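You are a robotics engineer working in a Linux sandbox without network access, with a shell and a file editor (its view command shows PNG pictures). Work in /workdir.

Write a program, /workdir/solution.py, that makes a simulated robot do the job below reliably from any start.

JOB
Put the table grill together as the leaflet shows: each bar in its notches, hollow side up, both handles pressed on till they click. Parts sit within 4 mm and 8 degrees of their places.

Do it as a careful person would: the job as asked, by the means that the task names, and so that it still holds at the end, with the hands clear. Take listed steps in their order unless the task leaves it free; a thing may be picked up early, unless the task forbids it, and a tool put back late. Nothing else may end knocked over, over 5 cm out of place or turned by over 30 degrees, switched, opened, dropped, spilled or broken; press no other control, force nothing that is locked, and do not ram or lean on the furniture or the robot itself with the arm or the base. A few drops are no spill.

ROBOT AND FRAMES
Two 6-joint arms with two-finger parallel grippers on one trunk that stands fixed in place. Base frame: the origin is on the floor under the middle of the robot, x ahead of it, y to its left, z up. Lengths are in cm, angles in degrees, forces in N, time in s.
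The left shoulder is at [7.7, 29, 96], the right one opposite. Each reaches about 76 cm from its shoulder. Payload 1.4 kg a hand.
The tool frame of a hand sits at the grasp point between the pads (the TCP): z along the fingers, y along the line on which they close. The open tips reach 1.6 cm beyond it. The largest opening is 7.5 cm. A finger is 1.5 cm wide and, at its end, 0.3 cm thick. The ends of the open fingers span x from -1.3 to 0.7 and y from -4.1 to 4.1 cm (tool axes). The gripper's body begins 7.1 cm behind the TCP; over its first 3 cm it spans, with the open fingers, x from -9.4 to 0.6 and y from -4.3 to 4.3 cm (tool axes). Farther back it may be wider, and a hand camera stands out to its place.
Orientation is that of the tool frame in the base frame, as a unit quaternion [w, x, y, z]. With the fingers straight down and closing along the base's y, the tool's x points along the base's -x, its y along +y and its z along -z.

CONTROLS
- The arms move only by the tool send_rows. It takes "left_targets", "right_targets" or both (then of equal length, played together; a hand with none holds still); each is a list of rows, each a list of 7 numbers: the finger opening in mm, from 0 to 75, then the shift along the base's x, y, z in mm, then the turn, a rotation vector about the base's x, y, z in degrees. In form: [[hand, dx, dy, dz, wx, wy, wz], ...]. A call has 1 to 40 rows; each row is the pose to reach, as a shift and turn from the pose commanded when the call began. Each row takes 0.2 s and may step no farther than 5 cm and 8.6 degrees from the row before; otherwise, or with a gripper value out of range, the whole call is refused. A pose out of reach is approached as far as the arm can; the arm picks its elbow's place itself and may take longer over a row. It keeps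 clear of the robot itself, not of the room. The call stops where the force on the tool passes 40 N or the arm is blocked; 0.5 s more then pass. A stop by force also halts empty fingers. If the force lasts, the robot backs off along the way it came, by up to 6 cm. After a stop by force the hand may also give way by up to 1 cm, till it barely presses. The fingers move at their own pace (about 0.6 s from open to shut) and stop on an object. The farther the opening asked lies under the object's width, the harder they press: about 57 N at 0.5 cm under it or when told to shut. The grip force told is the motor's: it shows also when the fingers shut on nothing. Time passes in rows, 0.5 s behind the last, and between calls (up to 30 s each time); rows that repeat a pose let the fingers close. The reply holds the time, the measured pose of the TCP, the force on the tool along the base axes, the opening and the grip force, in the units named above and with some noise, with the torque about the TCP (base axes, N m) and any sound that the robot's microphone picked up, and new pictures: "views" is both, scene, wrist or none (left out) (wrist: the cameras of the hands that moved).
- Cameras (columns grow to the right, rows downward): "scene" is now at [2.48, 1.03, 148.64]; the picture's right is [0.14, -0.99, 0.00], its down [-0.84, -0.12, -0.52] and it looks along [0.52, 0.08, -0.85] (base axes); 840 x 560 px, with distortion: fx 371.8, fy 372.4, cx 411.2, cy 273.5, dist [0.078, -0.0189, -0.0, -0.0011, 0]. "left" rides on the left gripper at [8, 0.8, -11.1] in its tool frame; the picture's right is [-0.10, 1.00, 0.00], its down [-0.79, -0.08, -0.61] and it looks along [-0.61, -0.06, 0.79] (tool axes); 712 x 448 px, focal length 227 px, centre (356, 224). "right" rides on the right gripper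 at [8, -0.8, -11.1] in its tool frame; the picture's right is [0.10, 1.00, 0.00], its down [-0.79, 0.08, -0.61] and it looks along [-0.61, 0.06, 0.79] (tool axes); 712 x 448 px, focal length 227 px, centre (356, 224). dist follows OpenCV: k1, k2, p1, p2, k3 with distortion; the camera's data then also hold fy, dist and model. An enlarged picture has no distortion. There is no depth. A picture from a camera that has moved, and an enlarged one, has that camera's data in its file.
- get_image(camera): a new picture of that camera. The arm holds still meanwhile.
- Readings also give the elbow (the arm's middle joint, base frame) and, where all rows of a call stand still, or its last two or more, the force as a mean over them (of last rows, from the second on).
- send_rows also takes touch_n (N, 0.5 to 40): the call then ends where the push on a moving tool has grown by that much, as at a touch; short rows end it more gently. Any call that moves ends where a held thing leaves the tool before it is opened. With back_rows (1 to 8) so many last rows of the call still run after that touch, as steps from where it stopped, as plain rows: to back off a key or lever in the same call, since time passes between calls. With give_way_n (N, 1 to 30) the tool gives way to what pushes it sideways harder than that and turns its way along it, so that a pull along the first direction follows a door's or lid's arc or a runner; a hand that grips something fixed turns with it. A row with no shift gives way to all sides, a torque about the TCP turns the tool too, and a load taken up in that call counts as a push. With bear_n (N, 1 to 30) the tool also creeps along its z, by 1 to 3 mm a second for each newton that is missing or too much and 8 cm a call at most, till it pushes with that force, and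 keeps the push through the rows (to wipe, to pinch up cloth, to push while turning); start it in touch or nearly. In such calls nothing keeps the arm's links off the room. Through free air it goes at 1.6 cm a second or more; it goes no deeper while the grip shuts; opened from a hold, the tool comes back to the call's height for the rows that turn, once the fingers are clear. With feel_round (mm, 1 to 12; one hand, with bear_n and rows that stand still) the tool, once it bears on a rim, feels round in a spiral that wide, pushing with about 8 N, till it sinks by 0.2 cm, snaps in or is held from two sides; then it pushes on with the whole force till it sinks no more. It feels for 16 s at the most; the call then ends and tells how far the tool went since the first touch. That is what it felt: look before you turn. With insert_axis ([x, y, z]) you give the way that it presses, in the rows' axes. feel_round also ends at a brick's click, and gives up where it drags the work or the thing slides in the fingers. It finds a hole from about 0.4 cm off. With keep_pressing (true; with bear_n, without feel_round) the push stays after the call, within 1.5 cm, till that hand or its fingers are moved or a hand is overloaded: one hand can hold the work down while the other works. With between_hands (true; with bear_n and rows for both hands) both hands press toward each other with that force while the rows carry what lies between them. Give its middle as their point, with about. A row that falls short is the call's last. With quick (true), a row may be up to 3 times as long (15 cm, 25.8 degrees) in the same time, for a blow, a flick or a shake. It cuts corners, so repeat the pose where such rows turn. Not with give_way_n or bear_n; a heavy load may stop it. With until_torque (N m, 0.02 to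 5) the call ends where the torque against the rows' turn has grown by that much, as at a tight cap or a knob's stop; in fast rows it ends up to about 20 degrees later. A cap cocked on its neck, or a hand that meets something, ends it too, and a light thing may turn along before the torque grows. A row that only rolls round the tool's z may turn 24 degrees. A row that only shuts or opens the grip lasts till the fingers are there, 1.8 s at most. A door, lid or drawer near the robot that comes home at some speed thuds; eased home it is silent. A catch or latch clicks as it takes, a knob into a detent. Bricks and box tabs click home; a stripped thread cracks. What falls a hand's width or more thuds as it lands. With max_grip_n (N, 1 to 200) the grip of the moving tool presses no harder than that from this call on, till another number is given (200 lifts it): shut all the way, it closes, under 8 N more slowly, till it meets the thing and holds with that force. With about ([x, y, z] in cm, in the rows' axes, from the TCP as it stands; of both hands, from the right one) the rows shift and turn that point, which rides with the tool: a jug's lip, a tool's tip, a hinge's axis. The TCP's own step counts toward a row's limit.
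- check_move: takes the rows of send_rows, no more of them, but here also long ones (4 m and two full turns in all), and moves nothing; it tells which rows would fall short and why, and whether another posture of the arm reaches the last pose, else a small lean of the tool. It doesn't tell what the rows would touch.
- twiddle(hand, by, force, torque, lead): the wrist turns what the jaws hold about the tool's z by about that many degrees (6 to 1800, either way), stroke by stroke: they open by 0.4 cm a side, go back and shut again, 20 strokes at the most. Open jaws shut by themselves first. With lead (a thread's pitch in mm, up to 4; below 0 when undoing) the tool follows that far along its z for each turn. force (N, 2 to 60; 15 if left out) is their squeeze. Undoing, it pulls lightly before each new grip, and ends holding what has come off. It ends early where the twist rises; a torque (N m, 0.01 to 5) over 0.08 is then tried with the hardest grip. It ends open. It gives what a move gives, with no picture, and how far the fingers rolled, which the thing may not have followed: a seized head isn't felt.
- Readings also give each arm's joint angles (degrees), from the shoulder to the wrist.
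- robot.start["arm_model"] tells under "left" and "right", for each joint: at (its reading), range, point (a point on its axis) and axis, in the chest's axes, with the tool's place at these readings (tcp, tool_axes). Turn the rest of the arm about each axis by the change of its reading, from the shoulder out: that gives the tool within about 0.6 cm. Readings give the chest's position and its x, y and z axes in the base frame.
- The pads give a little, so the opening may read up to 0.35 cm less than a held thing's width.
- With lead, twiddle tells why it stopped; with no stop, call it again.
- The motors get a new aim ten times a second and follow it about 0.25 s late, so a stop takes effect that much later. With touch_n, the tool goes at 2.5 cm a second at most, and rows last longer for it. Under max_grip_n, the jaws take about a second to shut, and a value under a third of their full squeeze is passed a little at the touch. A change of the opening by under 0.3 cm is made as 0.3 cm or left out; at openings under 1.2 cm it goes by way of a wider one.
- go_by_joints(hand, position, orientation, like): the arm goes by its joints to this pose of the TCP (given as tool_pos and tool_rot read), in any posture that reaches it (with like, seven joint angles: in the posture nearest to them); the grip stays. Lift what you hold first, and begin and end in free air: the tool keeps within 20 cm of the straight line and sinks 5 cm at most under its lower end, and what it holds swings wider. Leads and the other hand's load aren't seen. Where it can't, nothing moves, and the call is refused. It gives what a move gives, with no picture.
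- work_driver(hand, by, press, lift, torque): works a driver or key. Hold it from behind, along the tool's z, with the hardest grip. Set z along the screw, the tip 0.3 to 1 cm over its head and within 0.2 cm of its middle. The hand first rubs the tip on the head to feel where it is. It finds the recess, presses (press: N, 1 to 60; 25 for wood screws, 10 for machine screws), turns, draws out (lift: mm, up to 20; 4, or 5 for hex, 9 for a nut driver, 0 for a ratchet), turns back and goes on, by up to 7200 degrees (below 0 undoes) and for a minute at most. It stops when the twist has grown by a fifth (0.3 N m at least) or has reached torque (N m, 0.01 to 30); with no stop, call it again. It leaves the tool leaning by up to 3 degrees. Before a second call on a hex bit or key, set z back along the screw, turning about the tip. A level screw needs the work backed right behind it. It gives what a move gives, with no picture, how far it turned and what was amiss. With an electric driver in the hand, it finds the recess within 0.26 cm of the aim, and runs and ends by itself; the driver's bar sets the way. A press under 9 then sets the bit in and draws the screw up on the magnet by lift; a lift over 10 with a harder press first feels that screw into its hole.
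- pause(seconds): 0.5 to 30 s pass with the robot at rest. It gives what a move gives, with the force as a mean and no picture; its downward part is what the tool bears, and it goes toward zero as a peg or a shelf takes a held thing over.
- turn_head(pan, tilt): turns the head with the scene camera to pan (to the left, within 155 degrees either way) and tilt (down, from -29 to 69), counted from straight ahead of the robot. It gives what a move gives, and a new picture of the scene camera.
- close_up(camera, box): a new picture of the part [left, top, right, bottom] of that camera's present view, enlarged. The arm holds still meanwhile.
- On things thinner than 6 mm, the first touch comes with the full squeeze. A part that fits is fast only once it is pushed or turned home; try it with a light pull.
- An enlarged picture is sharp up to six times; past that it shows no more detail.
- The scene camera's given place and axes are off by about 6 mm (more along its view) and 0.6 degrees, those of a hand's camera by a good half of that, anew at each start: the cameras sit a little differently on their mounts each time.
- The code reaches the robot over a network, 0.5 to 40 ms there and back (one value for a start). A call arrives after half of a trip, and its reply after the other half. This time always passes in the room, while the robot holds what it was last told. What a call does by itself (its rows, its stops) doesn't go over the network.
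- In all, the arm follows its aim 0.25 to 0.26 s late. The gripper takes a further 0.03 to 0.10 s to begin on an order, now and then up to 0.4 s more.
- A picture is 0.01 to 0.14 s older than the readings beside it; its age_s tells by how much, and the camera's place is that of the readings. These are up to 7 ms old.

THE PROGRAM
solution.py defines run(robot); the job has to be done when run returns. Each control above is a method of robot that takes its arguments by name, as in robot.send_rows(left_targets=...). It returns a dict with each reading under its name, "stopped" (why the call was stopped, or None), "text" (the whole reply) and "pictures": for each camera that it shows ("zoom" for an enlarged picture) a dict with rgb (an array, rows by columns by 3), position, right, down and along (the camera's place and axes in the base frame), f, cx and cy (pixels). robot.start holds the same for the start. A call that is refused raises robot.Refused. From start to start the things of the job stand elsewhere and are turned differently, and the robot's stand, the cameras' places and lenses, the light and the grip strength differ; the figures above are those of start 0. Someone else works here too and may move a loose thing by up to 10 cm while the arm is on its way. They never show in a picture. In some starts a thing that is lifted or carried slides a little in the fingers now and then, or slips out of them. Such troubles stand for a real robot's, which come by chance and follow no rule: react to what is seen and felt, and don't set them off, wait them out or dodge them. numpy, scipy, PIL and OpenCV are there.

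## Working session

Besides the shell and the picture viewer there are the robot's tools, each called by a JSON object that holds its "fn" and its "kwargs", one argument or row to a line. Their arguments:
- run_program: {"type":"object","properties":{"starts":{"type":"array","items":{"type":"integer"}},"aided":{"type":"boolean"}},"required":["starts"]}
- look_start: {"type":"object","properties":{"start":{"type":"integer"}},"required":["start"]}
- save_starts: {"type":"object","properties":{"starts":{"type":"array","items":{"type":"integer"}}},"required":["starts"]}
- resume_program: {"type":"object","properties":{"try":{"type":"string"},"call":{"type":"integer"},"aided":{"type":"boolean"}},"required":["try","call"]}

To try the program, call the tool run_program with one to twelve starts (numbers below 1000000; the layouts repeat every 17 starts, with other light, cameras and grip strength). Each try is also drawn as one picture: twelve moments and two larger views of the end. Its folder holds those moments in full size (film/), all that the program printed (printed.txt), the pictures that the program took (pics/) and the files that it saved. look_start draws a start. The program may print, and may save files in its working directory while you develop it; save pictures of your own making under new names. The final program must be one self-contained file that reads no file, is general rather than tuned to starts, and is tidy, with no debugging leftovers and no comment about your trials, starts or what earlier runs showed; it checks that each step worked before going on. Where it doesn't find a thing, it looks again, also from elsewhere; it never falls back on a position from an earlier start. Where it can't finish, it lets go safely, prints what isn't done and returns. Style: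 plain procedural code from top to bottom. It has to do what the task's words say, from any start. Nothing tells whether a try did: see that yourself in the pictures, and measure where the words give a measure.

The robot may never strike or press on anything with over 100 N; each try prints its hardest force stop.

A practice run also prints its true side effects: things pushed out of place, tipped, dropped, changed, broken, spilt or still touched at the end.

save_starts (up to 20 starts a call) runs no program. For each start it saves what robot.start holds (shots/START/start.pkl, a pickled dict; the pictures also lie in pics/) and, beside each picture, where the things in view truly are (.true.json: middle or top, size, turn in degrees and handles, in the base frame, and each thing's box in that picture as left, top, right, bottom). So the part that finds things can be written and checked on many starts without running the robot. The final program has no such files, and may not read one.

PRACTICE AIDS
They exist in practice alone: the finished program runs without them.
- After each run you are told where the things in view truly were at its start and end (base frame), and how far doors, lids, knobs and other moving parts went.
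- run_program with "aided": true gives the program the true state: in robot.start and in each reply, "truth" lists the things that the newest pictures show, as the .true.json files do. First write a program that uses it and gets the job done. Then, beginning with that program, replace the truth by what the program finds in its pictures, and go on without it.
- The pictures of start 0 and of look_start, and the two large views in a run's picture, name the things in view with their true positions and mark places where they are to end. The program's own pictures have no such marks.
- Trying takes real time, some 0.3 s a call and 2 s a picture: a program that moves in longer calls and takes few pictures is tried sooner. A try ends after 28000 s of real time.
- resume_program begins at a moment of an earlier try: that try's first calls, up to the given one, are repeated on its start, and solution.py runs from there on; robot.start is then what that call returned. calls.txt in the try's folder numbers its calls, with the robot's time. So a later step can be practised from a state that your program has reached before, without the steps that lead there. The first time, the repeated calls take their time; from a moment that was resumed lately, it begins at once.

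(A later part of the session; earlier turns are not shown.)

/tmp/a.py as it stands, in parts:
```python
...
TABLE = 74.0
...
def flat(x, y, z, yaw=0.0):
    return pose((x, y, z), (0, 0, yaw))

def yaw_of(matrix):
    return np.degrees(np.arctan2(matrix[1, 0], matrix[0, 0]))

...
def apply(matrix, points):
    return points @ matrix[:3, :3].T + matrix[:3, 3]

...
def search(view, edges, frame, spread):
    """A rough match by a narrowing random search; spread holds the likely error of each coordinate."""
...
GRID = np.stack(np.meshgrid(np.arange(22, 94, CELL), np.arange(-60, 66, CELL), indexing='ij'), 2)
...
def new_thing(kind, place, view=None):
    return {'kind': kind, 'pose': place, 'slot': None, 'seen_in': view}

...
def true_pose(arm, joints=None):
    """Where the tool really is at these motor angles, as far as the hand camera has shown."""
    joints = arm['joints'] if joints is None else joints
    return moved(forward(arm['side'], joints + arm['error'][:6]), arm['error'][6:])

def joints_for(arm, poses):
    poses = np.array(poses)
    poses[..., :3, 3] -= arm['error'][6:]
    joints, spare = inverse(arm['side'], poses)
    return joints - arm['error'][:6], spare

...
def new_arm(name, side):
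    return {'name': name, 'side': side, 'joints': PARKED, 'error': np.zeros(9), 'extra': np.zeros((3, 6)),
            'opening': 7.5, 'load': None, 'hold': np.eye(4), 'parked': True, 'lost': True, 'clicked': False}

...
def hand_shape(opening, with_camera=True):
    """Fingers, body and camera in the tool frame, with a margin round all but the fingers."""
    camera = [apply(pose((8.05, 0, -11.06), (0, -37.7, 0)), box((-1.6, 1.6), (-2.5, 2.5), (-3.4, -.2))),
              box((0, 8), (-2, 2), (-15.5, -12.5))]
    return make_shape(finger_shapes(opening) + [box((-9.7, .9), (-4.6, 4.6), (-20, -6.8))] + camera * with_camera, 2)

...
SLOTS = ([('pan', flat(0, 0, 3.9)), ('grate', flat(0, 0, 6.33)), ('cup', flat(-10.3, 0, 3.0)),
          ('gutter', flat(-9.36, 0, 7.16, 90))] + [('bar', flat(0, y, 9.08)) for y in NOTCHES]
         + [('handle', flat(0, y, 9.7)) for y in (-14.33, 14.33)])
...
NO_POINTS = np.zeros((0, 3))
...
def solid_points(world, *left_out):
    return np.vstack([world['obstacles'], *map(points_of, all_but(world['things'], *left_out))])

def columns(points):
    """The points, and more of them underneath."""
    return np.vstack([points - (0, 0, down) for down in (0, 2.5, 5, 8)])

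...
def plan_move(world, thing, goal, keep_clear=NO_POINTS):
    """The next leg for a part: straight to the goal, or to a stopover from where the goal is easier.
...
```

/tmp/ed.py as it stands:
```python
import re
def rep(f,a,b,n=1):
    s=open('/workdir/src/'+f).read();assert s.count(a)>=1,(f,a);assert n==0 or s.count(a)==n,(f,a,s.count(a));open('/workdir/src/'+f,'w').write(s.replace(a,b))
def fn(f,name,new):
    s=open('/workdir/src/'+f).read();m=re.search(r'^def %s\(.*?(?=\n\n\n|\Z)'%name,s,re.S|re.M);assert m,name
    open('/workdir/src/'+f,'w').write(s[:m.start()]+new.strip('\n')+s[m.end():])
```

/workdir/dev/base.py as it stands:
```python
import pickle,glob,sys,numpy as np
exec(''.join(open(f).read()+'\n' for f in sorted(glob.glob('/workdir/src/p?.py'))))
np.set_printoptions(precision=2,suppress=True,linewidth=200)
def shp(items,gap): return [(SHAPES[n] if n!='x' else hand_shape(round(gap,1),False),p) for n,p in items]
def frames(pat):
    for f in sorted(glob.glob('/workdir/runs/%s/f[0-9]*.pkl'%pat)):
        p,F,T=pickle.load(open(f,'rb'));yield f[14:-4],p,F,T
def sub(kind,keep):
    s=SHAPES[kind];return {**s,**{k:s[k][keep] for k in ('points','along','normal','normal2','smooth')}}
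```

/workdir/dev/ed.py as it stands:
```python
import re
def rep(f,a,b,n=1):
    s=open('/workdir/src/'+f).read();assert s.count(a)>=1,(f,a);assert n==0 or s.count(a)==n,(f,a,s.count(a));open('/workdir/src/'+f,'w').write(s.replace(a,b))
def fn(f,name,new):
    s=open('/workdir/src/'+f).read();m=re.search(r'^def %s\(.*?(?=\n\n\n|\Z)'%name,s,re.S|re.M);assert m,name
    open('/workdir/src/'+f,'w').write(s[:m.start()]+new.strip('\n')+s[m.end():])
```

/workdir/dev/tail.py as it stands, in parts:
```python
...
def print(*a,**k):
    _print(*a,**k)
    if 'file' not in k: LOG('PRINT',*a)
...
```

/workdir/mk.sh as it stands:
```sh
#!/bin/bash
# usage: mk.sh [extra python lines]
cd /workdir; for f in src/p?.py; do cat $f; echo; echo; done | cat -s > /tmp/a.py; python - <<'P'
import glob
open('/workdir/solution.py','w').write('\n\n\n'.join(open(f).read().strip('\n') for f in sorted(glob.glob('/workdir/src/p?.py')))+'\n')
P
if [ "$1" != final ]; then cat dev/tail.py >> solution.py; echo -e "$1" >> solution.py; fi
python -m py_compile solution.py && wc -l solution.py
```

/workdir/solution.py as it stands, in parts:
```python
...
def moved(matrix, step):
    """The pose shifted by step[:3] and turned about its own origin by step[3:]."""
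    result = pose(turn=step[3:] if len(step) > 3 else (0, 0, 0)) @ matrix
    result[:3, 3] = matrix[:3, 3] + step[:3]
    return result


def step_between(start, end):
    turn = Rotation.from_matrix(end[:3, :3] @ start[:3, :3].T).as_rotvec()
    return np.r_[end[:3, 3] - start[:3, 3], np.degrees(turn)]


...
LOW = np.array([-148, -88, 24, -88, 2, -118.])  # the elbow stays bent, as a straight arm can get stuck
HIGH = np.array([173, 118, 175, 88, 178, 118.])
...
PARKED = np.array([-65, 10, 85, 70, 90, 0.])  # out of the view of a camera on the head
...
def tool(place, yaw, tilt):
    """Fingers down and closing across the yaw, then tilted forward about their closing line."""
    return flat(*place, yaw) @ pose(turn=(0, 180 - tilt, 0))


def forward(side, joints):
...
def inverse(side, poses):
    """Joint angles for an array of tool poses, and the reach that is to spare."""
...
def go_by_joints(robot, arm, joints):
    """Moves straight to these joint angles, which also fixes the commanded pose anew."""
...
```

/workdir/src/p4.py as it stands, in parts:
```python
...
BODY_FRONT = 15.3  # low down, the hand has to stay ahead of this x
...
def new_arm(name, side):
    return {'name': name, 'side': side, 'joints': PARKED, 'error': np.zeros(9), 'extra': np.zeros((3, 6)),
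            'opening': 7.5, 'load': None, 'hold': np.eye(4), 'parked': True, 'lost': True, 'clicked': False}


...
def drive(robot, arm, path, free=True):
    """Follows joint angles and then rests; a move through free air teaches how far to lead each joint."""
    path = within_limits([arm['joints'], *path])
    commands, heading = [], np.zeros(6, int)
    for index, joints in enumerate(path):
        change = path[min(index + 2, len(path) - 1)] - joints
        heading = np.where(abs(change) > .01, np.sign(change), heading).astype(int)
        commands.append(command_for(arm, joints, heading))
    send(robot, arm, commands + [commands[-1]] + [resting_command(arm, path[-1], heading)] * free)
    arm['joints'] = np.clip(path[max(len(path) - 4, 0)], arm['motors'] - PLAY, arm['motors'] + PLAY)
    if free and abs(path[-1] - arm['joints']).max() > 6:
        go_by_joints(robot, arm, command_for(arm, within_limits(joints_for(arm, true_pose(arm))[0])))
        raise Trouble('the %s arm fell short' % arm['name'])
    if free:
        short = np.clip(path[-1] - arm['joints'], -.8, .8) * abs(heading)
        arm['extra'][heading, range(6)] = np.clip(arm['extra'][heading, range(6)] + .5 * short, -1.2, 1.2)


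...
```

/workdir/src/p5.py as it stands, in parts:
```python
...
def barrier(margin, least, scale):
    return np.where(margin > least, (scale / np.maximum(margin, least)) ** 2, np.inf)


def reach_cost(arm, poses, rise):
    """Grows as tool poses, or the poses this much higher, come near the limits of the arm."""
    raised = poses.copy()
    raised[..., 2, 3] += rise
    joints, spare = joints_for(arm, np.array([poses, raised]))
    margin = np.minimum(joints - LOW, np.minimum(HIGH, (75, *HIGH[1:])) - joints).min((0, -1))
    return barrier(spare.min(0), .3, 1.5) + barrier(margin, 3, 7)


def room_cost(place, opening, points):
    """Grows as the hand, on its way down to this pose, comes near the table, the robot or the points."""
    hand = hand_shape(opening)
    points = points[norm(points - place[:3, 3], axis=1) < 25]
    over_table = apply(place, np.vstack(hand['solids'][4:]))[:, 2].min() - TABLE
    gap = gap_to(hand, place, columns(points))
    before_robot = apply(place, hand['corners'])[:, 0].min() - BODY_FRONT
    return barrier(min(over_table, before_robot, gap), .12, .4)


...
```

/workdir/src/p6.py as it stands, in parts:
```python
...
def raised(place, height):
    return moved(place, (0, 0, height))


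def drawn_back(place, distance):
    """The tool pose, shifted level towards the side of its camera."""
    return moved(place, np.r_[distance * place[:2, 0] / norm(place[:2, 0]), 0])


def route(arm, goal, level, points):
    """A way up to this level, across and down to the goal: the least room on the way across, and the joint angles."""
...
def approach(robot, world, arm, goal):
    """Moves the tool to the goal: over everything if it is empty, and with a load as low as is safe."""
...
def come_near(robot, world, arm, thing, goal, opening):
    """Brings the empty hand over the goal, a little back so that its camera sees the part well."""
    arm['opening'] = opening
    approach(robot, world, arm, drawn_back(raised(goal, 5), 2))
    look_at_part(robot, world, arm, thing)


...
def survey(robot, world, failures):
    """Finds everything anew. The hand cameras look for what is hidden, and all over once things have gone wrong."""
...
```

```bash
cd /workdir; ls dev | tr '\n' ' '; echo; cat > dev/m103.py <<'P'
exec(open('/workdir/dev/base.py').read())
import json
def load(n):
    d=json.load(open('/workdir/runs/050_start103/pics/%s.json'%n));d['rgb']=cv2.imread('/workdir/runs/050_start103/pics/%s.png'%n)[:,:,::-1];return d
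class R:
    seq=['232_zoom','233_zoom','234_zoom']
    def turn_head(s,**k): return {'pictures':{'scene':load('231_scene')}}
    def close_up(s,**k): return {'pictures':{'zoom':load(s.seq.pop(0))}}
G=flat(56.7,10.3,TABLE,2)@flat(2.45,0,0)
things=[new_thing('grill',G)]+[dict(new_thing(k,G@p),slot=i) for i,(k,p) in enumerate(SLOTS[:4])]
world={'arms':[new_arm('left',1),new_arm('right',-1)],'things':things,'obstacles':NO_POINTS,'scene':None,'has_head':True,'anchored':True}
r=R();survey(r,world,1)
for t in world['things']: print(t['kind'],t['pose'][:3,3],round(yaw_of(t['pose'])))
pickle.dump({**world,'scene':None},open('/workdir/dev/w103.pkl','wb'))
def _desc(T):
    y,l,p=Rotation.from_matrix(T[:3,:3]).as_euler('ZXY',degrees=True);return '(%.1f %.1f %.1f y%d t%d l%d)'%(*T[:3,3],round(y),round(180-p%360),round(l))
for t in world['things']:
    if t['kind']=='bar' and t['pose'][1,3]<0:
        L=plan_move(world,t,world['things'][0]['pose']@SLOTS[4][1])
        print('%.1f'%L['cost'],L['arm']['name'],_desc(L['take']),_desc(L['leave']),L['stopover'])
        arm=L['arm'];g=drawn_back(raised(L['take'],5),2)
        print('  take q',joints_for(arm,L['take'])[0],'near q',joints_for(arm,g)[0], 'front',apply(g,hand_shape(3.4)['corners'])[:,0].min())
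        if t['pose'][1,3]<-30:
            points = columns(solid_points(world, None) + (0, 0, .8));top=points[:,2].max()+2.5
            gap,path=route(arm,g,top,points)
            for q in path[::2]: print('    ',q,_desc(true_pose(arm,q)),'%.1f'%apply(true_pose(arm,q),hand_shape(3.4)['corners'])[:,0].min())
P
python dev/m103.py
```

```text
a10.py a4.py a5.py a6.py a7.py a8.py a9.py b1.py b2.pkl b2.py b3.py b4.py b5.py b6.py b7.py ba0.py base.py base0.py c1.py c10.py c2.py c3.py c4.py c5.py c6.py c7.py c8.py c9.py cams.py cands.pkl e1.py e2.py e3.py e4.py ed.py f2.py f3.py f4.py fit1.py g1.py g2.py g3.py gut.py gut2.py h1.py h2.py h3.py h4.py headfit.py kin.py lag.py lg.sh lm.py m1.py m2.py m97.py ov.py plot.py pm.py r1.py r2.py shift_stats.py sim.py sim2.out sim2.py slid_stats.py st.pkl st0.pkl t1.py t2.py t3.py t4.py t5.py t6.py t7.py t_g.py t_hole.py t_mask.py t_mask2.py t_spot.py tail.py truth.py v.py worlds.pkl x_back.py x_block.py x_chk.py x_delta.py x_delta2.py x_drop.py x_hand.py x_lag.py x_park.py x_play.py x_press.py x_reseat.py x_surv.py x_tip.py z5.py z6.py 
grill [58.31  9.64 74.  ] 2
pan [58.31  9.64 77.9 ] 2
grate [58.31  9.64 80.33] 2
cup [48.02  9.21 77.  ] 2
gutter [48.96  9.25 81.16] 92
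handle [37.46 21.21 75.46] -177
bar [ 36.99 -35.01  73.99] 1
bar [ 41.42 -11.35  73.99] 2
bar [ 39.4  -18.87  73.99] 168
handle [39.8  13.25 75.46] -149
bar [41.56 29.21 73.99] 0
bar [41.39 43.71 73.99] 21
bar [42.18 34.18 73.98] 3
6.2 right (33.5 -34.2 77.0 y1 t44 l0) (55.2 1.4 86.1 y2 t44 l0) False
  take q [-13.29  12.87 165.6  -41.54  79.56 -10.46] near q [-14.9  -12.03 166.05 -16.85  78.46 -11.66] front 14.3328060845197
     [-65.  10.  85.  70.  90.   0.] (20.1 -60.3 101.5 y-65 t15 l0) 11.8
     [-64.66   9.73  85.47  69.6   89.92  -0.08] (20.3 -60.2 101.4 y-65 t15 l0) 11.9
     [-61.98   7.65  89.19  66.48  89.3   -0.7 ] (21.7 -59.3 100.9 y-61 t17 l0) 12.4
     [-56.92   3.71  96.23  60.57  88.14  -1.88] (24.2 -57.2 99.9 y-55 t20 l1) 13.3
     [-50.01  -1.66 105.81  52.52  86.55  -3.49] (27.1 -54.0 98.4 y-45 t24 l2) 14.2
     [-42.02  -7.88 116.92  43.19  84.71  -5.35] (29.6 -49.8 96.6 y-35 t28 l2) 14.9
     [-33.8  -14.27 128.33  33.6   82.82  -7.26] (31.3 -45.1 94.5 y-24 t33 l2) 15.1
     [-26.25 -20.14 138.82  24.79  81.08  -9.02] (32.0 -40.7 92.5 y-14 t37 l2) 15.0
     [-20.18 -24.86 147.24  17.71  79.68 -10.43] (31.9 -37.2 90.8 y-6 t41 l1) 14.8
     [-16.26 -27.91 152.69  13.14  78.78 -11.35] (31.6 -35.0 89.7 y0 t43 l1) 14.5
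     [-14.9  -28.97 154.58  11.55  78.46 -11.66] (31.5 -34.2 89.3 y1 t44 l0) 14.3
     [-14.9  -22.62 160.92  -1.14  78.46 -11.66] (31.5 -34.2 85.6 y1 t44 l0) 14.3
     [-14.9  -12.03 166.05 -16.85  78.46 -11.66] (31.5 -34.2 82.0 y1 t44 l0) 14.3
5.5 right (37.9 -10.6 77.0 y2 t44 l0) (55.2 1.4 86.1 y2 t44 l0) False
  take q [ 39.14  25.52 138.81 -22.02 114.68  28.29] near q [ 41.53  12.15 140.07  -9.01 116.12  30.4 ] front 18.73099861579992
5.6 right (36.1 -17.3 77.0 y-12 t44 l0) (55.2 1.4 86.1 y2 t44 l0) False
  take q [ 33.39  20.08 147.79 -22.23 119.47  35.6 ] near q [ 36.64   5.15 147.75  -5.67 121.26  38.74] front 16.96395208587889
```

```bash
cd /workdir; cat dev/x_chk.py | head -50; echo ------; cat dev/x_back.py | head -40; echo -----; cat dev/x_reseat.py | head -30; grep -l "fell short" runs/*/printed.txt | tr '\n' ' '
```

```text
def run(robot):
    arm=new_arm('right',-1);other=new_arm('left',1);go_to_park(robot,arm);go_to_park(robot,other);R=np.random.default_rng(1);out=[]
    origin=forward(-1,PARKED)
    while len(out)<500:
        lean=R.choice([0,0,62,-62,R.uniform(-30,30)]);T=tool((R.uniform(26,50),R.uniform(-45,25),R.uniform(76,86)),R.uniform(-130,150),R.uniform(-40,80) if abs(lean)<60 else R.uniform(-15,30),lean)
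        q,sp=inverse(-1,T)
        if sp<.5 or (q<LOW+3).any() or (q>HIGH-3).any(): continue
        if q[2]<125 and R.random()<.8: continue
        up=raised(T,12);rows=[[75.,*(step_between(origin,P)*(10,10,10,1,1,1)).tolist()] for P in (up,T)]
        try: t=robot.check_move(right_targets=rows)['text']
        except robot.Refused as e: t='REFUSED '+str(e)
        out.append((T,q,t))
    _pk.dump(out,open('chk.pkl','wb'))
------
_seen=set();_lw2=lower
def lower(robot,arm,goal,nudge,lm):
    k=arm['load']['kind']
    if k not in _seen:
        _seen.add(k);raise Trouble('TEST lay back '+k)
    return _lw2(robot,arm,goal,nudge,lm)
-----
_sw2=sits_well;_cnt={}
def sits_well(robot,world,arm,thing,goal):
    r=_sw2(robot,world,arm,thing,goal);k=thing['kind'];_cnt[k]=_cnt.get(k,0)+1
    return r and _cnt[k]>1
SLOTS=SLOTS[:2]
runs/019_start3/printed.txt runs/020_start10/printed.txt runs/020_start11/printed.txt runs/020_start12/printed.txt runs/022_start12/printed.txt runs/024_start30/printed.txt runs/050_start103/printed.txt 
```

```bash
cd /workdir; cat > dev/x_chk2.py <<'P'
def run(robot):
    arm=new_arm('right',-1);other=new_arm('left',1);go_by_joints(robot,arm,PARKED);go_by_joints(robot,other,PARKED);R=np.random.default_rng(1);out=[]
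    origin=forward(-1,PARKED)
    def ask(T):
        rows=[[34.,*(step_between(origin,P)*(10,10,10,1,1,1)).tolist()] for P in (moved(T,(6,0,8)),T)]
        try: return robot.check_move(right_targets=rows)['text']
        except robot.Refused as e: return 'REFUSED '+str(e)
    for x,z in ((31.5,89.3),(31.5,85.6),(31.5,82),(32.5,82),(33.5,82),(33.5,77)):
        print(x,z,ask(tool((x,-34.2,z),1,44))[:330].replace('\n',' '))
    while len(out)<700:
        T=tool((R.uniform(22,42),R.uniform(-52,15),R.uniform(76,92)),R.uniform(-110,110),R.uniform(-40,50))
        q,sp=inverse(-1,T)
        front=apply(T,hand_shape(3.4)['corners'])[:,0].min()
        if sp<.5 or (q<LOW+3).any() or (q>HIGH-3).any() or not 12<front<21: continue
        out.append((T,q,ask(T)))
    _pk.dump(out,open('chk.pkl','wb'))
P
./mk.sh "$(cat dev/x_chk2.py)"; tail -5 solution.py
```

```text
        q,sp=inverse(-1,T)
        front=apply(T,hand_shape(3.4)['corners'])[:,0].min()
        if sp<.5 or (q<LOW+3).any() or (q>HIGH-3).any() or not 12<front<21: continue
        out.append((T,q,ask(T)))
    _pk.dump(out,open('chk.pkl','wb'))  File "solution.py", line 1771
    print(x,z,ask(tool((x,-34.2,z),1,44))[:330].replace('
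                                                        ^
SyntaxError: unterminated string literal (detected at line 1771)
```

{"fn": "run_program", "kwargs": {
  "starts": [103]
}}

```text
start 103: the program crashed; ended at 0 s after 0 calls; force stops 0; side effects: none; picture: runs/051_start103/film.png
truly, at the start (base frame, cm): table grill middle [56.7, 10.3, 79.2], turned -88.0 degrees; ash pan middle [61.0, 40.4, 75.1], turned -85.0 degrees; coal grate middle [65.1, -22.0, 75.1], turned -68.0 degrees; grease cup middle [41.3, 2.7, 75.8], turned -82.0 degrees; grease gutter middle [34.6, 4.8, 74.8], turned -93.0 degrees; grill bar middle [42.5, 30.0, 75.0], turned -90.0 degrees; grill bar middle [43.2, 35.0, 75.0], turned -87.0 degrees; grill bar middle [42.4, 44.5, 75.0], turned 111.0 degrees; grill bar middle [42.2, -10.4, 75.0], turned -88.0 degrees; grill bar middle [40.2, -17.9, 75.0], turned -102.0 degrees; grill bar middle [43.5, -30.9, 75.0], turned 93.0 degrees; wooden handle middle [38.4, 22.0, 75.5], turned -87.0 degrees; wooden handle middle [40.8, 13.8, 75.5], turned 120.0 degrees; long mixer tube middle [40.0, -37.0, 77.7], turned -90.0 degrees; short mixer tube middle [38.0, -45.0, 76.5], turned -90.0 degrees; long mixer tube middle [47.0, -42.0, 77.7], turned -90.0 degrees
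truly, at the end (base frame, cm): table grill middle [56.7, 10.3, 79.2], turned -88.0 degrees; ash pan middle [61.0, 40.4, 75.1], turned -85.0 degrees; coal grate middle [65.1, -22.0, 75.1], turned -68.0 degrees; grease cup middle [41.3, 2.7, 75.8], turned -82.0 degrees; grease gutter middle [34.6, 4.8, 74.8], turned -93.0 degrees; grill bar middle [42.5, 30.0, 75.0], turned -90.0 degrees; grill bar middle [43.2, 35.0, 75.0], turned -87.0 degrees; grill bar middle [42.4, 44.5, 75.0], turned 111.0 degrees; grill bar middle [42.2, -10.4, 75.0], turned -88.0 degrees; grill bar middle [40.2, -17.9, 75.0], turned -102.0 degrees; grill bar middle [43.5, -30.9, 75.0], turned 93.0 degrees; wooden handle middle [38.4, 22.0, 75.5], turned -87.0 degrees; wooden handle middle [40.8, 13.8, 75.5], turned 120.0 degrees; long mixer tube middle [40.0, -37.0, 77.7], turned -90.0 degrees; short mixer tube middle [38.0, -45.0, 76.5], turned -90.0 degrees; long mixer tube middle [47.0, -42.0, 77.7], turned -90.0 degrees
Traceback (most recent call last):
  File "solution.py", line 1771
    print(x,z,ask(tool((x,-34.2,z),1,44))[:330].replace('
                                                        ^
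SyntaxError: unterminated string literal (detected at line 1771)
```

```bash
cd /workdir; ./mk.sh; cat dev/x_chk2.py >> solution.py; python -m py_compile solution.py && echo ok
```

```text
1763 solution.py
ok
```

{"fn": "run_program", "kwargs": {
  "starts": [103]
}}

```text
start 103: the program ran to its end; ended at 33 s after 708 calls; force stops 0; side effects: none; picture: runs/052_start103/film.png
truly, at the start (base frame, cm): table grill middle [56.7, 10.3, 79.2], turned -88.0 degrees; ash pan middle [61.0, 40.4, 75.1], turned -85.0 degrees; coal grate middle [65.1, -22.0, 75.1], turned -68.0 degrees; grease cup middle [41.3, 2.7, 75.8], turned -82.0 degrees; grease gutter middle [34.6, 4.8, 74.8], turned -93.0 degrees; grill bar middle [42.5, 30.0, 75.0], turned -90.0 degrees; grill bar middle [43.2, 35.0, 75.0], turned -87.0 degrees; grill bar middle [42.4, 44.5, 75.0], turned 111.0 degrees; grill bar middle [42.2, -10.4, 75.0], turned -88.0 degrees; grill bar middle [40.2, -17.9, 75.0], turned -102.0 degrees; grill bar middle [43.5, -30.9, 75.0], turned 93.0 degrees; wooden handle middle [38.4, 22.0, 75.5], turned -87.0 degrees; wooden handle middle [40.8, 13.8, 75.5], turned 120.0 degrees; long mixer tube middle [40.0, -37.0, 77.7], turned -90.0 degrees; short mixer tube middle [38.0, -45.0, 76.5], turned -90.0 degrees; long mixer tube middle [47.0, -42.0, 77.7], turned -90.0 degrees
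truly, at the end (base frame, cm): table grill middle [56.7, 10.3, 79.2], turned -88.0 degrees; ash pan middle [61.0, 40.4, 75.1], turned -85.0 degrees; coal grate middle [65.1, -22.0, 75.1], turned -68.0 degrees; grease cup middle [41.3, 2.7, 75.8], turned -82.0 degrees; grease gutter middle [34.6, 4.8, 74.8], turned -93.0 degrees; grill bar middle [42.5, 30.0, 75.0], turned -90.0 degrees; grill bar middle [43.2, 35.0, 75.0], turned -87.0 degrees; grill bar middle [42.4, 44.5, 75.0], turned 111.0 degrees; grill bar middle [42.2, -10.4, 75.0], turned -88.0 degrees; grill bar middle [40.2, -17.9, 75.0], turned -102.0 degrees; grill bar middle [43.5, -30.9, 75.0], turned 93.0 degrees; wooden handle middle [38.4, 22.0, 75.5], turned -87.0 degrees; wooden handle middle [40.8, 13.8, 75.5], turned 120.0 degrees; brass jet middle [38.0, -59.0, 75.1], turned -90.0 degrees; brass jet middle [38.0, -53.0, 75.1], turned -90.0 degrees; brass jet middle [38.0, -65.0, 75.1], turned -90.0 degrees
31.5 89.3 every row is in reach
31.5 85.6 every row is in reach
31.5 82 right hand would fall short: row 2 (row 2: the arm would meet the robot's body; short by 1.2 cm and 0.0 degrees; no clear posture reaches the last pose from here; it does with the tool turned by [-8.0, 10.0, -7.0] degrees about the base axes)
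32.5 82 every row is in reach
33.5 82 every row is in reach
33.5 77 every row is in reach
```

```bash
cd /workdir; cat > dev/k1.py <<'P'
exec(open('/workdir/dev/base.py').read())
import re
out=pickle.load(open('/workdir/runs/052_start103/chk.pkl','rb'))
rows=[]
for T,q,t in out:
    c=apply(T,hand_shape(3.4)['corners']);i=c[:,0].argmin()
    m=re.search(r'row 2: ([^;]*); short by ([\d.]+)',t)
    rows.append((c[i,0],c[i,1],c[i,2],T[2,3],q[2],0 if 'every row' in t else 1,float(m[2]) if m else 0,m[1] if m else t[:60]))
import collections
print(collections.Counter(r[-1][:60] for r in rows))
A=np.array([r[:7] for r in rows])
for lo,hi in zip(np.arange(12,21,1.),np.arange(13,22,1.)):
    s=A[(A[:,0]>=lo)&(A[:,0]<hi)]
    print(lo,*['z%d-%d: %d/%d'%(a,b,s[(s[:,3]>=a)&(s[:,3]<b),5].sum(),((s[:,3]>=a)&(s[:,3]<b)).sum()) for a,b in((76,80),(80,84),(84,88),(88,92))])
for (T,q,t),r in zip(out,rows):
    if r[5] and r[0]>15.0:
        y,l,p=Rotation.from_matrix(T[:3,:3]).as_euler('ZXY',degrees=True)
        print('front %.1f'%r[0],T[:3,3],round(y),round(180-p%360),q.round(),r[6],r[7][:40])
P
python dev/k1.py | cut -c1-200 | head -60
```

```text
Counter({'every row is in reach': 608, 'right hand would fall short: row 1 (row 1: joint 4 at its en': 51, "the arm would meet the robot's body": 26, 'right hand would fall short: row 1, 2 (row 1: joi
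12.0 z76-80: 4/7 z80-84: 1/15 z84-88: 1/11 z88-92: 1/8
13.0 z76-80: 8/13 z80-84: 3/10 z84-88: 1/8 z88-92: 1/16
14.0 z76-80: 4/15 z80-84: 3/17 z84-88: 1/17 z88-92: 2/12
15.0 z76-80: 1/14 z80-84: 2/18 z84-88: 3/13 z88-92: 1/24
16.0 z76-80: 3/23 z80-84: 1/19 z84-88: 1/21 z88-92: 4/22
17.0 z76-80: 1/19 z80-84: 1/26 z84-88: 4/30 z88-92: 3/28
18.0 z76-80: 0/25 z80-84: 1/28 z84-88: 6/33 z88-92: 9/22
19.0 z76-80: 2/26 z80-84: 3/29 z84-88: 0/20 z88-92: 2/21
20.0 z76-80: 0/20 z80-84: 0/24 z84-88: 3/17 z88-92: 11/29
front 18.8 [23.63  5.3  89.78] 83 2 [ 65.  36.  75.  66.  89. -18.] 0 right hand would fall short: row 1 (row 
front 18.6 [29.8 13.3 86. ] 43 7 [60. 64. 33. 76. 92. 18.] 0 right hand would fall short: row 1, 2 (r
front 20.5 [32.77  7.48 87.73] -20 4 [51. 48. 59. 72. 93. 71.] 0 right hand would fall short: row 1 (row 
front 16.6 [26.52  3.28 85.86] 3 -7 [51. 41. 78. 65. 85. 49.] 0 right hand would fall short: row 1 (row 
front 15.4 [27.7  11.95 86.51] -30 7 [60. 49. 59. 71. 97. 89.] 0 right hand would fall short: row 1 (row 
front 16.1 [ 24.35 -36.13  76.93] 104 -19 [ 11.  10. 161.   8. 109. -93.] 1.3 the arm would meet the robot's body
front 20.2 [31.43 -2.47 89.35] -56 29 [ 54.  30.  86.  74. 118. 112.] 0 right hand would fall short: row 1 (row 
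front 21.0 [30.48 11.86 90.05] -31 -8 [52. 56. 42. 83. 82. 83.] 0 right hand would fall short: row 1, 2 (r
front 17.6 [33.22 13.19 86.73] -25 28 [ 62.  63.  35.  81. 118.  87.] 0 right hand would fall short: row 1, 2 (r
front 20.2 [32.24 -0.31 90.28] -38 9 [46. 29. 85. 65. 99. 84.] 0 right hand would fall short: row 1 (row 
front 19.3 [28.44 -1.01 88.09] 48 -2 [52. 36. 80. 66. 90.  4.] 0 right hand would fall short: row 1 (row 
front 17.1 [32.11  8.18 84.24] -37 39 [ 64.  54.  59.  76. 128. 104.] 0 right hand would fall short: row 1 (row 
front 17.3 [ 23.35 -31.75  83.17] 94 -35 [ 35.  13. 146.  41. 120. -54.] 0.4 the arm would meet the robot's body
front 18.0 [ 25.29 -48.1   89.07] 15 -18 [-29.  20. 108.  66. 102. -42.] 0 right hand would fall short: row 1 (row 
front 18.4 [32.69  3.8  89.9 ] -31 21 [ 54.  36.  74.  68. 110.  85.] 0 right hand would fall short: row 1 (row 
front 16.7 [ 22.27 -33.66  90.44] 18 -25 [ -1.  11. 119.  73.  98. -17.] 0 right hand would fall short: row 1 (row 
front 19.9 [29.32 -0.14 91.88] -56 9 [ 50.  24.  88.  70.  99. 106.] 0 right hand would fall short: row 1 (row 
front 18.5 [ 22.92 -43.94  87.69] -88 -40 [-58.  33. 105.  77.  72.  24.] 0 right hand would fall short: row 1 (row 
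front 16.2 [ 22.32 -37.13  90.47] 2 -21 [-14.  11. 118.  72.  96. -15.] 0 right hand would fall short: row 1 (row 
front 16.2 [23.28  9.2  89.9 ] -9 -18 [55. 49. 58. 81. 74. 63.] 0 right hand would fall short: row 1, 2 (r
front 15.8 [22.71  8.92 80.28] 7 -19 [57. 61. 58. 73. 76. 48.] 0 right hand would fall short: row 1 (row 
front 20.1 [25.83  4.66 85.65] 96 -3 [ 64.  43.  74.  66.  92. -32.] 0 right hand would fall short: row 1 (row 
front 20.2 [34.3   2.48 91.11] -37 25 [ 53.  37.  71.  72. 115.  90.] 0 right hand would fall short: row 1 (row 
front 18.0 [25.43 14.05 85.75] -25 -17 [55. 57. 52. 73. 73. 80.] 0 right hand would fall short: row 1, 2 (r
front 20.4 [31.76  7.99 87.95] -27 0 [51. 48. 60. 72. 90. 77.] 0 right hand would fall short: row 1 (row 
front 18.8 [32.98 12.55 91.07] 37 26 [ 59.  40.  67.  48. 100.  20.] 0 right hand would fall short: row 1, 2 (r
front 18.9 [ 28.41 -10.3   87.63] 105 -35 [ 60.  38.  92.  76. 114. -40.] 0 right hand would fall short: row 1 (row 
front 18.6 [22.86 -9.75 88.4 ] 83 -29 [ 60.  35.  93.  79. 101. -20.] 0 right hand would fall short: row 1 (row 
front 21.0 [ 29.01 -38.5   91.22] 8 -15 [-13.  18. 104.  72.  95. -20.] 0 right hand would fall short: row 1 (row 
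front 17.3 [31.05  3.81 85.2 ] -45 37 [ 62.  45.  73.  74. 126. 111.] 0 right hand would fall short: row 1 (row 
front 16.0 [30.02  7.73 87.14] -40 31 [ 63.  48.  62.  78. 120. 106.] 0 right hand would fall short: row 1 (row 
front 18.3 [ 27.12 -37.99  91.87] -29 -11 [-23.  12. 109.  71.  89.   6.] 0 right hand would fall short: row 1 (row 
front 17.1 [ 23.24 -10.34  90.9 ] 96 -20 [ 61.  22. 101.  73. 101. -33.] 0 right hand would fall short: row 1 (row 
front 19.1 [23.21 -1.22 76.41] 38 -31 [54. 67. 63. 79. 82. 13.] 0 right hand would fall short: row 1, 2 (r
front 18.7 [ 24.21 -43.53  88.76] 21 -25 [-19.  19. 114.  67. 106. -37.] 0 right hand would fall short: row 1 (row 
front 16.9 [31.47 10.74 82.36] -16 16 [ 58.  52.  64.  59. 105.  74.] 0 right hand would fall short: row 1 (row 
front 15.2 [26.35 12.03 76.63] 30 0 [61. 65. 53. 61. 90. 32.] 0 right hand would fall short: row 1 (row 
front 15.6 [31.31 11.07 86.5 ] -19 25 [ 62.  49.  60.  67. 115.  80.] 0 right hand would fall short: row 1 (row 
front 18.3 [25.97  3.33 84.75] 26 -16 [53. 55. 59. 81. 83. 26.] 0 right hand would fall short: row 1, 2 (r
front 20.8 [26.41  9.2  89.4 ] 97 6 [ 64.  45.  61.  69.  87. -32.] 0 right hand would fall short: row 1 (row 
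front 19.2 [31.08  9.44 76.64] 29 4 [56. 61. 60. 55. 92. 27.] 0 right hand would fall short: row 1 (row 
front 20.7 [ 23.25 -41.38  91.45] 13 -35 [-16.  23. 107.  81. 106. -24.] 0 right hand would fall short: row 1, 2 (r
front 15.9 [27.84 10.95 83.32] 33 6 [60. 54. 59. 62. 93. 27.] 0 right hand would fall short: row 1 (row 
front 16.1 [ 23.16 -10.96  76.88] 99 -19 [ 61.  36. 116.  43. 101. -36.] 2.0 the arm would meet the robot's body
front 17.6 [ 24.78 -46.33  91.01] -39 -17 [-41.  22.  99.  75.  90.  -1.] 0 right hand would fall short: row 1 (row 
front 20.4 [31.86  4.86 91.6 ] -3 0 [49. 46. 56. 79. 90. 52.] 0 right hand would fall short: row 1, 2 (r
front 20.0 [ 23.84 -12.79  91.24] 75 -28 [ 54.  29.  94.  83. 100. -19.] 0 right hand would fall short: row 1, 2 (r
front 18.1 [ 23.01 -14.87  84.69] 29 -27 [ 37.  33. 104.  70.  86.   7.] 0 right hand would fall short: row 1 (row 
front 16.6 [ 22.44 -10.13  77.15] 94 -30 [ 64.  47. 102.  57. 104. -26.] 1.7 the arm would meet the robot's body
front 16.1 [ 22.9  -42.    91.22] -27 -20 [-33.  16. 108.  75.  92.  -5.] 0 right hand would fall short: row 1 (row 
```

```bash
cd /workdir; cat > dev/k2.py <<'P'
exec(open('/workdir/dev/base.py').read())
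import re
out=pickle.load(open('/workdir/runs/052_start103/chk.pkl','rb'))
r=[]
for T,q,t in out:
    c=apply(T,hand_shape(3.4)['corners']);i=c[:,0].argmin()
    m=re.search(r"row 2: the arm would meet the robot's body; short by ([\d.]+)",t)
    if m:
        y,l,p=Rotation.from_matrix(T[:3,:3]).as_euler('ZXY',degrees=True)
        r.append((c[i,0],'front %.1f z %.0f'%(c[i,0],c[i,2]),T[:3,3].round(0),round(y),round(180-p%360),m[1]))
for x in sorted(r,key=first,reverse=True): print(*x[1:])
P
python dev/k2.py; python - <<'P'
import pickle,glob,numpy as np
exec(open('/workdir/dev/base.py').read())
# offset between my frame and the arm's nominal frame at near poses
d=[]
for f in sorted(glob.glob('/workdir/runs/04[0-8]*/D.pkl')+glob.glob('/workdir/runs/036*/D.pkl')):
    D=pickle.load(open(f,'rb'));x=[]
    for e in D:
        if e['t']=='loc' and e['pose'][0,3]<40 and e['pose'][2,3]<85:
            N=forward(1 if e['arm']=='left' else -1,e['q']);c=hand_shape(3.4)['corners']
            x.append((apply(e['pose'],c)[:,0].min()-apply(N,c)[:,0].min(),apply(N,c)[:,0].min()))
    if x: x=np.array(x);print(f[14:-6],len(x),'mine-nominal %.1f..%.1f'%(x[:,0].min(),x[:,0].max()),'least nominal front %.1f'%x[:,1].min())
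P
```

```text
front 17.3 z 94 [ 23. -32.  83.] 94 -35 0.4
front 17.1 z 94 [ 24. -32.  76.] 98 -13 0.8
front 16.6 z 90 [ 22. -10.  77.] 94 -30 1.7
front 16.1 z 93 [ 24. -36.  77.] 104 -19 1.3
front 16.1 z 93 [ 23. -11.  77.] 99 -19 2.0
front 14.7 z 94 [22. -9. 80.] 100 -22 3.9
front 14.7 z 97 [ 22. -34.  83.] -100 -27 3.0
front 14.7 z 88 [23.  3. 80.] 66 18 0.5
front 14.5 z 79 [31. -6. 77.] -27 42 0.9
front 14.4 z 83 [ 32. -32.  83.] -11 48 1.2
front 14.1 z 92 [ 24. -44.  78.] -64 41 1.4
front 13.7 z 85 [26. -7. 77.] -44 20 1.1
front 13.6 z 83 [31.  6. 82.] 1 44 2.3
front 13.6 z 85 [29. 15. 78.] 27 26 0.9
front 13.5 z 85 [22. -5. 79.] 67 27 2.4
front 13.3 z 85 [25.  7. 81.] 54 36 0.8
front 13.3 z 78 [30. -8. 77.] 1 44 3.1
front 13.2 z 85 [27. -5. 77.] -35 19 1.3
front 13.0 z 86 [ 27. -27.  76.] -17 14 1.0
front 13.0 z 81 [30. -4. 77.] 11 35 2.9
front 13.0 z 85 [ 26. -48.  77.] -44 21 1.9
front 12.9 z 85 [29.  7. 79.] 14 30 1.6
front 12.2 z 78 [29. 14. 76.] 13 42 4.3
front 12.1 z 79 [ 26. -21.  76.] 41 38 3.0
front 12.0 z 85 [ 29. -15.  85.] 1 46 0.6
front 12.0 z 94 [24.  7. 81.] 54 44 2.7
036_start75 23 mine-nominal -0.7..0.1 least nominal front 17.6
036_start76 30 mine-nominal 0.0..0.4 least nominal front 18.9
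036_start77 30 mine-nominal 0.1..1.0 least nominal front 18.7
036_start78 4 mine-nominal 0.4..1.1 least nominal front 29.5
036_start79 6 mine-nominal -0.2..-0.0 least nominal front 33.0
036_start80 13 mine-nominal -0.7..0.2 least nominal front 18.4
036_start81 14 mine-nominal -2.1..-1.2 least nominal front 21.9
036_start82 11 mine-nominal -0.3..0.8 least nominal front 22.4
036_start84 27 mine-nominal -0.3..1.4 least nominal front 18.2
036_start85 28 mine-nominal -1.1..0.2 least nominal front 18.5
036_start86 24 mine-nominal -0.6..0.7 least nominal front 19.2
047_start91 12 mine-nominal -0.3..0.5 least nominal front 20.9
048_start1047 11 mine-nominal -1.4..-0.4 least nominal front 20.5
048_start1063 32 mine-nominal -0.0..1.0 least nominal front 18.3
048_start1065 8 mine-nominal -0.6..0.1 least nominal front 23.4
048_start1074 6 mine-nominal -0.4..0.1 least nominal front 23.0
048_start1083 11 mine-nominal 0.6..1.6 least nominal front 18.5
048_start83 15 mine-nominal 0.0..0.4 least nominal front 18.2
048_start87 12 mine-nominal -1.3..-0.7 least nominal front 21.1
048_start90 6 mine-nominal -0.2..2.0 least nominal front 21.9
```

```bash
cd /workdir; python - <<'P'
exec(open('/workdir/dev/ed.py').read())
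rep('p4.py',"""            'opening': 7.5, 'load': None, 'hold': np.eye(4), 'parked': True, 'lost': True, 'clicked': False}
""","""            'opening': 7.5, 'load': None, 'hold': np.eye(4), 'parked': True, 'lost': True, 'clicked': False,
            'not_reached': []}
""")
rep('p4.py',"""    if free and abs(path[-1] - arm['joints']).max() > 6:
""","""    if free and abs(path[-1] - arm['joints']).max() > 6:
        arm['not_reached'].append(true_pose(arm, path[-1]))
""")
fn('p5.py','reach_cost','''def reach_cost(arm, poses, rise):
    """Grows as tool poses, or the poses this much higher, come near the arm's limits or a pose it fell short of."""
    poses = np.array([poses, poses])
    poses[1, ..., 2, 3] += rise
    joints, spare = joints_for(arm, poses)
    margin = np.minimum(joints - LOW, np.minimum(HIGH, (75, *HIGH[1:])) - joints).min((0, -1))
    apart = [(((poses - other) / (.35, .35, .35, 4)) ** 2).sum((-2, -1)).min(0) for other in arm['not_reached']]
    return barrier(spare.min(0), .3, 1.5) + barrier(margin, 3, 7) + 10 * np.exp(np.negative(apart)).sum(0)


def before_robot(place, opening):
    """How far the hand at this pose stays ahead of the robot's body."""
    return apply(place, hand_shape(opening)['corners'])[:, 0].min() - BODY_FRONT
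''')
rep('p5.py',"""    before_robot = apply(place, hand['corners'])[:, 0].min() - BODY_FRONT
    return barrier(min(over_table, before_robot, gap), .12, .4)
""","""    return barrier(min(over_table, gap), .12, .4) + barrier(before_robot(place, opening), .12, 1.6)
""")
rep('p6.py',"""    approach(robot, world, arm, drawn_back(raised(goal, 5), 2))
""","""    approach(robot, world, arm, drawn_back(raised(goal, 5), np.clip(before_robot(goal, opening) - 2, 0, 2)))
""")
P
diff -r src src_old11; cat > dev/k3.py <<'P'
exec(open('/workdir/dev/base.py').read())
world=pickle.load(open('/workdir/dev/w103.pkl','rb'));world['arms']=[new_arm('left',1),new_arm('right',-1)]
def _desc(T):
    y,l,p=Rotation.from_matrix(T[:3,:3]).as_euler('ZXY',degrees=True);return '(%.1f %.1f %.1f y%d t%d l%d)'%(*T[:3,3],round(y),round(180-p%360),round(l))
t=[t for t in world['things'] if t['kind']=='bar' and t['pose'][1,3]<-30][0];P0=t['pose']
for dx in (0,-2,-4,-6,-8):
  t['pose']=moved(P0,(dx,0,0));world['arms']=[new_arm('left',1),new_arm('right',-1)]
  for i in range(4 if dx==0 else 1):
    L=plan_move(world,t,world['things'][0]['pose']@SLOTS[4][1])
    if not np.isfinite(L['cost']): print(dx,'inf');continue
    b=before_robot(L['take'],L['grasp']['opening'])
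    print(dx,'%.1f'%L['cost'],L['arm']['name'],_desc(L['take']),_desc(L['leave']),L['stopover'],'room %.1f'%b)
    L['arm']['not_reached'].append(drawn_back(raised(L['take'],5),np.clip(b-2,0,2)))
P
python dev/k3.py
```

```text
diff -r src/p4.py src_old11/p4.py
82,83c82
<             'opening': 7.5, 'load': None, 'hold': np.eye(4), 'parked': True, 'lost': True, 'clicked': False,
<             'not_reached': []}
---
>             'opening': 7.5, 'load': None, 'hold': np.eye(4), 'parked': True, 'lost': True, 'clicked': False}
166d164
<         arm['not_reached'].append(true_pose(arm, path[-1]))
diff -r src/p5.py src_old11/p5.py
94,97c94,97
<     """Grows as tool poses, or the poses this much higher, come near the arm's limits or a pose it fell short of."""
<     poses = np.array([poses, poses])
<     poses[1, ..., 2, 3] += rise
<     joints, spare = joints_for(arm, poses)
---
>     """Grows as tool poses, or the poses this much higher, come near the limits of the arm."""
>     raised = poses.copy()
>     raised[..., 2, 3] += rise
>     joints, spare = joints_for(arm, np.array([poses, raised]))
99,105c99
<     apart = [(((poses - other) / (.35, .35, .35, 4)) ** 2).sum((-2, -1)).min(0) for other in arm['not_reached']]
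<     return barrier(spare.min(0), .3, 1.5) + barrier(margin, 3, 7) + 10 * np.exp(np.negative(apart)).sum(0)
< 
< 
< def before_robot(place, opening):
<     """How far the hand at this pose stays ahead of the robot's body."""
<     return apply(place, hand_shape(opening)['corners'])[:, 0].min() - BODY_FRONT
---
>     return barrier(spare.min(0), .3, 1.5) + barrier(margin, 3, 7)
114c108,109
<     return barrier(min(over_table, gap), .12, .4) + barrier(before_robot(place, opening), .12, 1.6)
---
>     before_robot = apply(place, hand['corners'])[:, 0].min() - BODY_FRONT
>     return barrier(min(over_table, before_robot, gap), .12, .4)
diff -r src/p6.py src_old11/p6.py
139c139
<     approach(robot, world, arm, drawn_back(raised(goal, 5), np.clip(before_robot(goal, opening) - 2, 0, 2)))
---
>     approach(robot, world, arm, drawn_back(raised(goal, 5), 2))
0 7.6 right (35.0 -35.1 76.4 y1 t38 l0) (56.7 0.6 85.5 y2 t38 l0) False room 2.8
0 8.9 right (32.0 -35.1 76.4 y1 t10 l0) (46.5 -33.5 76.5 y-45 t10 l0) True room 3.2
0 13.9 right (33.5 -35.1 76.4 y1 t20 l0) (49.0 -33.2 76.5 y-30 t20 l0) True room 3.0
0 14.2 right (35.0 -35.1 76.4 y1 t50 l0) (58.1 -30.5 76.5 y-15 t50 l0) True room 2.5
-2 8.2 right (33.0 -35.1 76.4 y1 t20 l0) (48.3 -34.0 76.5 y-30 t20 l0) True room 2.5
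-4 8.4 right (31.0 -35.1 76.4 y1 t10 l0) (46.3 -32.0 76.5 y-30 t10 l0) True room 2.2
-6 92.7 right (29.0 -35.1 76.4 y1 t10 l0) (48.3 -34.0 76.5 y-30 t10 l0) True room 0.2
-8 inf
```

```bash
cd /workdir; python - <<'P'
exec(open('/workdir/dev/base.py').read())
import json
r=[]
for f in glob.glob('/workdir/shots/*/pics/*scene*.true.json'):
    T=json.load(open(f));T=T if isinstance(T,list) else T.get('things',T)
    for t in T:
        k=t['name'].split()[-1]
        if k in('bar','gutter'):
            L=9.5 if k=='bar' else 10.5
            a=np.radians(t['yaw']+90) if k=='bar' else np.radians(t['yaw'])
            r.append((t['centre'][0]-abs(np.cos(a))*L-abs(np.sin(a))*1.1,k,t['centre'][0],t['yaw'],f.split('/')[3]))
for x in sorted(r)[:8]: print(x)
w=pickle.load(open('/workdir/dev/w103.pkl','rb'));print('table from',GRID[w['table']>0][:,0].min()-2.5)
e=[]
for f in glob.glob('/workdir/runs/036*/w0[0-4]*.pkl'):
    w=pickle.load(open(f,'rb'));e.append(round(GRID[w['table']>0][:,0].min()-2.5,1))
print(sorted(e))
P
```

```text
(np.float64(28.693405606183806), 'gutter', 31.6, 80.0, '1015')
(np.float64(28.693405606183806), 'gutter', 31.6, 80.0, '1032')
(np.float64(28.693405606183806), 'gutter', 31.6, 80.0, '1049')
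(np.float64(28.693405606183806), 'gutter', 31.6, 80.0, '1066')
(np.float64(28.693405606183806), 'gutter', 31.6, 80.0, '1083')
(np.float64(28.693405606183806), 'gutter', 31.6, 80.0, '12')
(np.float64(29.582249248933273), 'bar', 39.1, -91.0, '100')
(np.float64(29.582249248933273), 'bar', 39.1, -91.0, '1001')
table from 27.5
[np.float64(19.5), np.float64(19.5), np.float64(24.0), np.float64(27.0), np.float64(27.2), np.float64(27.5), np.float64(27.8), np.float64(28.0), np.float64(32.0), np.float64(32.0), np.float64(32.5), np.float64(32.5), np.float64(33.0), np.float64(33.0)]
```

```bash
cd /workdir; cat > dev/x_short.py <<'P'
SLOTS=SLOTS[4:6]
_cn=come_near
def come_near(robot,world,arm,thing,goal,opening):
    if before_robot(goal,opening)<3.5 and not arm['not_reached']:
        arm['opening']=opening;approach(robot,world,arm,drawn_back(raised(goal,5),5))
    _cn(robot,world,arm,thing,goal,opening)
P
./mk.sh; cat dev/x_short.py >> solution.py; python -m py_compile solution.py && echo ok
```

```text
1770 solution.py
ok
```

{"fn": "run_program", "kwargs": {
  "starts": [103]
}}

```text
start 103: the program ran to its end; ended at 181 s after 88 calls; force stops 0; side effects: none; picture: runs/053_start103/film.png
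truly, at the start (base frame, cm): table grill middle [56.7, 10.3, 79.2], turned -88.0 degrees; ash pan middle [61.0, 40.4, 75.1], turned -85.0 degrees; coal grate middle [65.1, -22.0, 75.1], turned -68.0 degrees; grease cup middle [41.3, 2.7, 75.8], turned -82.0 degrees; grease gutter middle [34.6, 4.8, 74.8], turned -93.0 degrees; grill bar middle [42.5, 30.0, 75.0], turned -90.0 degrees; grill bar middle [43.2, 35.0, 75.0], turned -87.0 degrees; grill bar middle [42.4, 44.5, 75.0], turned 111.0 degrees; grill bar middle [42.2, -10.4, 75.0], turned -88.0 degrees; grill bar middle [40.2, -17.9, 75.0], turned -102.0 degrees; grill bar middle [43.5, -30.9, 75.0], turned 93.0 degrees; wooden handle middle [38.4, 22.0, 75.5], turned -87.0 degrees; wooden handle middle [40.8, 13.8, 75.5], turned 120.0 degrees; long mixer tube middle [40.0, -37.0, 77.7], turned -90.0 degrees; short mixer tube middle [38.0, -45.0, 76.5], turned -90.0 degrees; long mixer tube middle [47.0, -42.0, 77.7], turned -90.0 degrees
truly, at the end (base frame, cm): table grill middle [56.7, 10.3, 79.2], turned -88.0 degrees; ash pan middle [61.0, 40.4, 75.1], turned -85.0 degrees; coal grate middle [65.1, -22.0, 75.1], turned -68.0 degrees; grease cup middle [41.3, 2.7, 75.8], turned -82.0 degrees; grease gutter middle [34.6, 4.8, 74.8], turned -93.0 degrees; grill bar middle [42.5, 30.0, 75.0], turned -90.0 degrees; grill bar middle [43.2, 35.0, 75.0], turned -87.0 degrees; grill bar middle [42.4, 44.5, 75.0], turned 111.0 degrees; grill bar middle [42.2, -10.4, 75.0], turned -88.0 degrees; grill bar middle [59.1, 5.0, 84.1], turned -88.0 degrees; grill bar middle [59.4, 1.4, 84.1], turned 92.0 degrees; wooden handle middle [38.4, 22.0, 75.5], turned -87.0 degrees; wooden handle middle [40.8, 13.8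, 75.5], turned 120.0 degrees; brass jet middle [38.0, -59.0, 75.1], turned -90.0 degrees; brass jet middle [38.0, -53.0, 75.1], turned -90.0 degrees; brass jet middle [38.0, -65.0, 75.1], turned -90.0 degrees
```

```bash
cd /workdir; cat > dev/x_short.py <<'P'
SLOTS=SLOTS[:5]
_cn=come_near
def come_near(robot,world,arm,thing,goal,opening):
    if not arm['not_reached']:
        arm['opening']=opening;approach(robot,world,arm,drawn_back(raised(goal,5),6))
    _cn(robot,world,arm,thing,goal,opening)
_su2=survey
def survey(robot,world,failures):
    if len(world['things'])==1:
        G=flat(58.3,9.6,TABLE,2);world['things']=[new_thing('grill',G)]+[dict(new_thing(k,G@p),slot=i) for i,(k,p) in enumerate(SLOTS[:4])]
    _su2(robot,world,failures)
P
./mk.sh; cat dev/x_short.py >> solution.py; python -m py_compile solution.py && echo ok; sed -n 197p runs/050_start103/calls.txt
```

```text
1770 solution.py
ok
197 403.3 s turn_head
```

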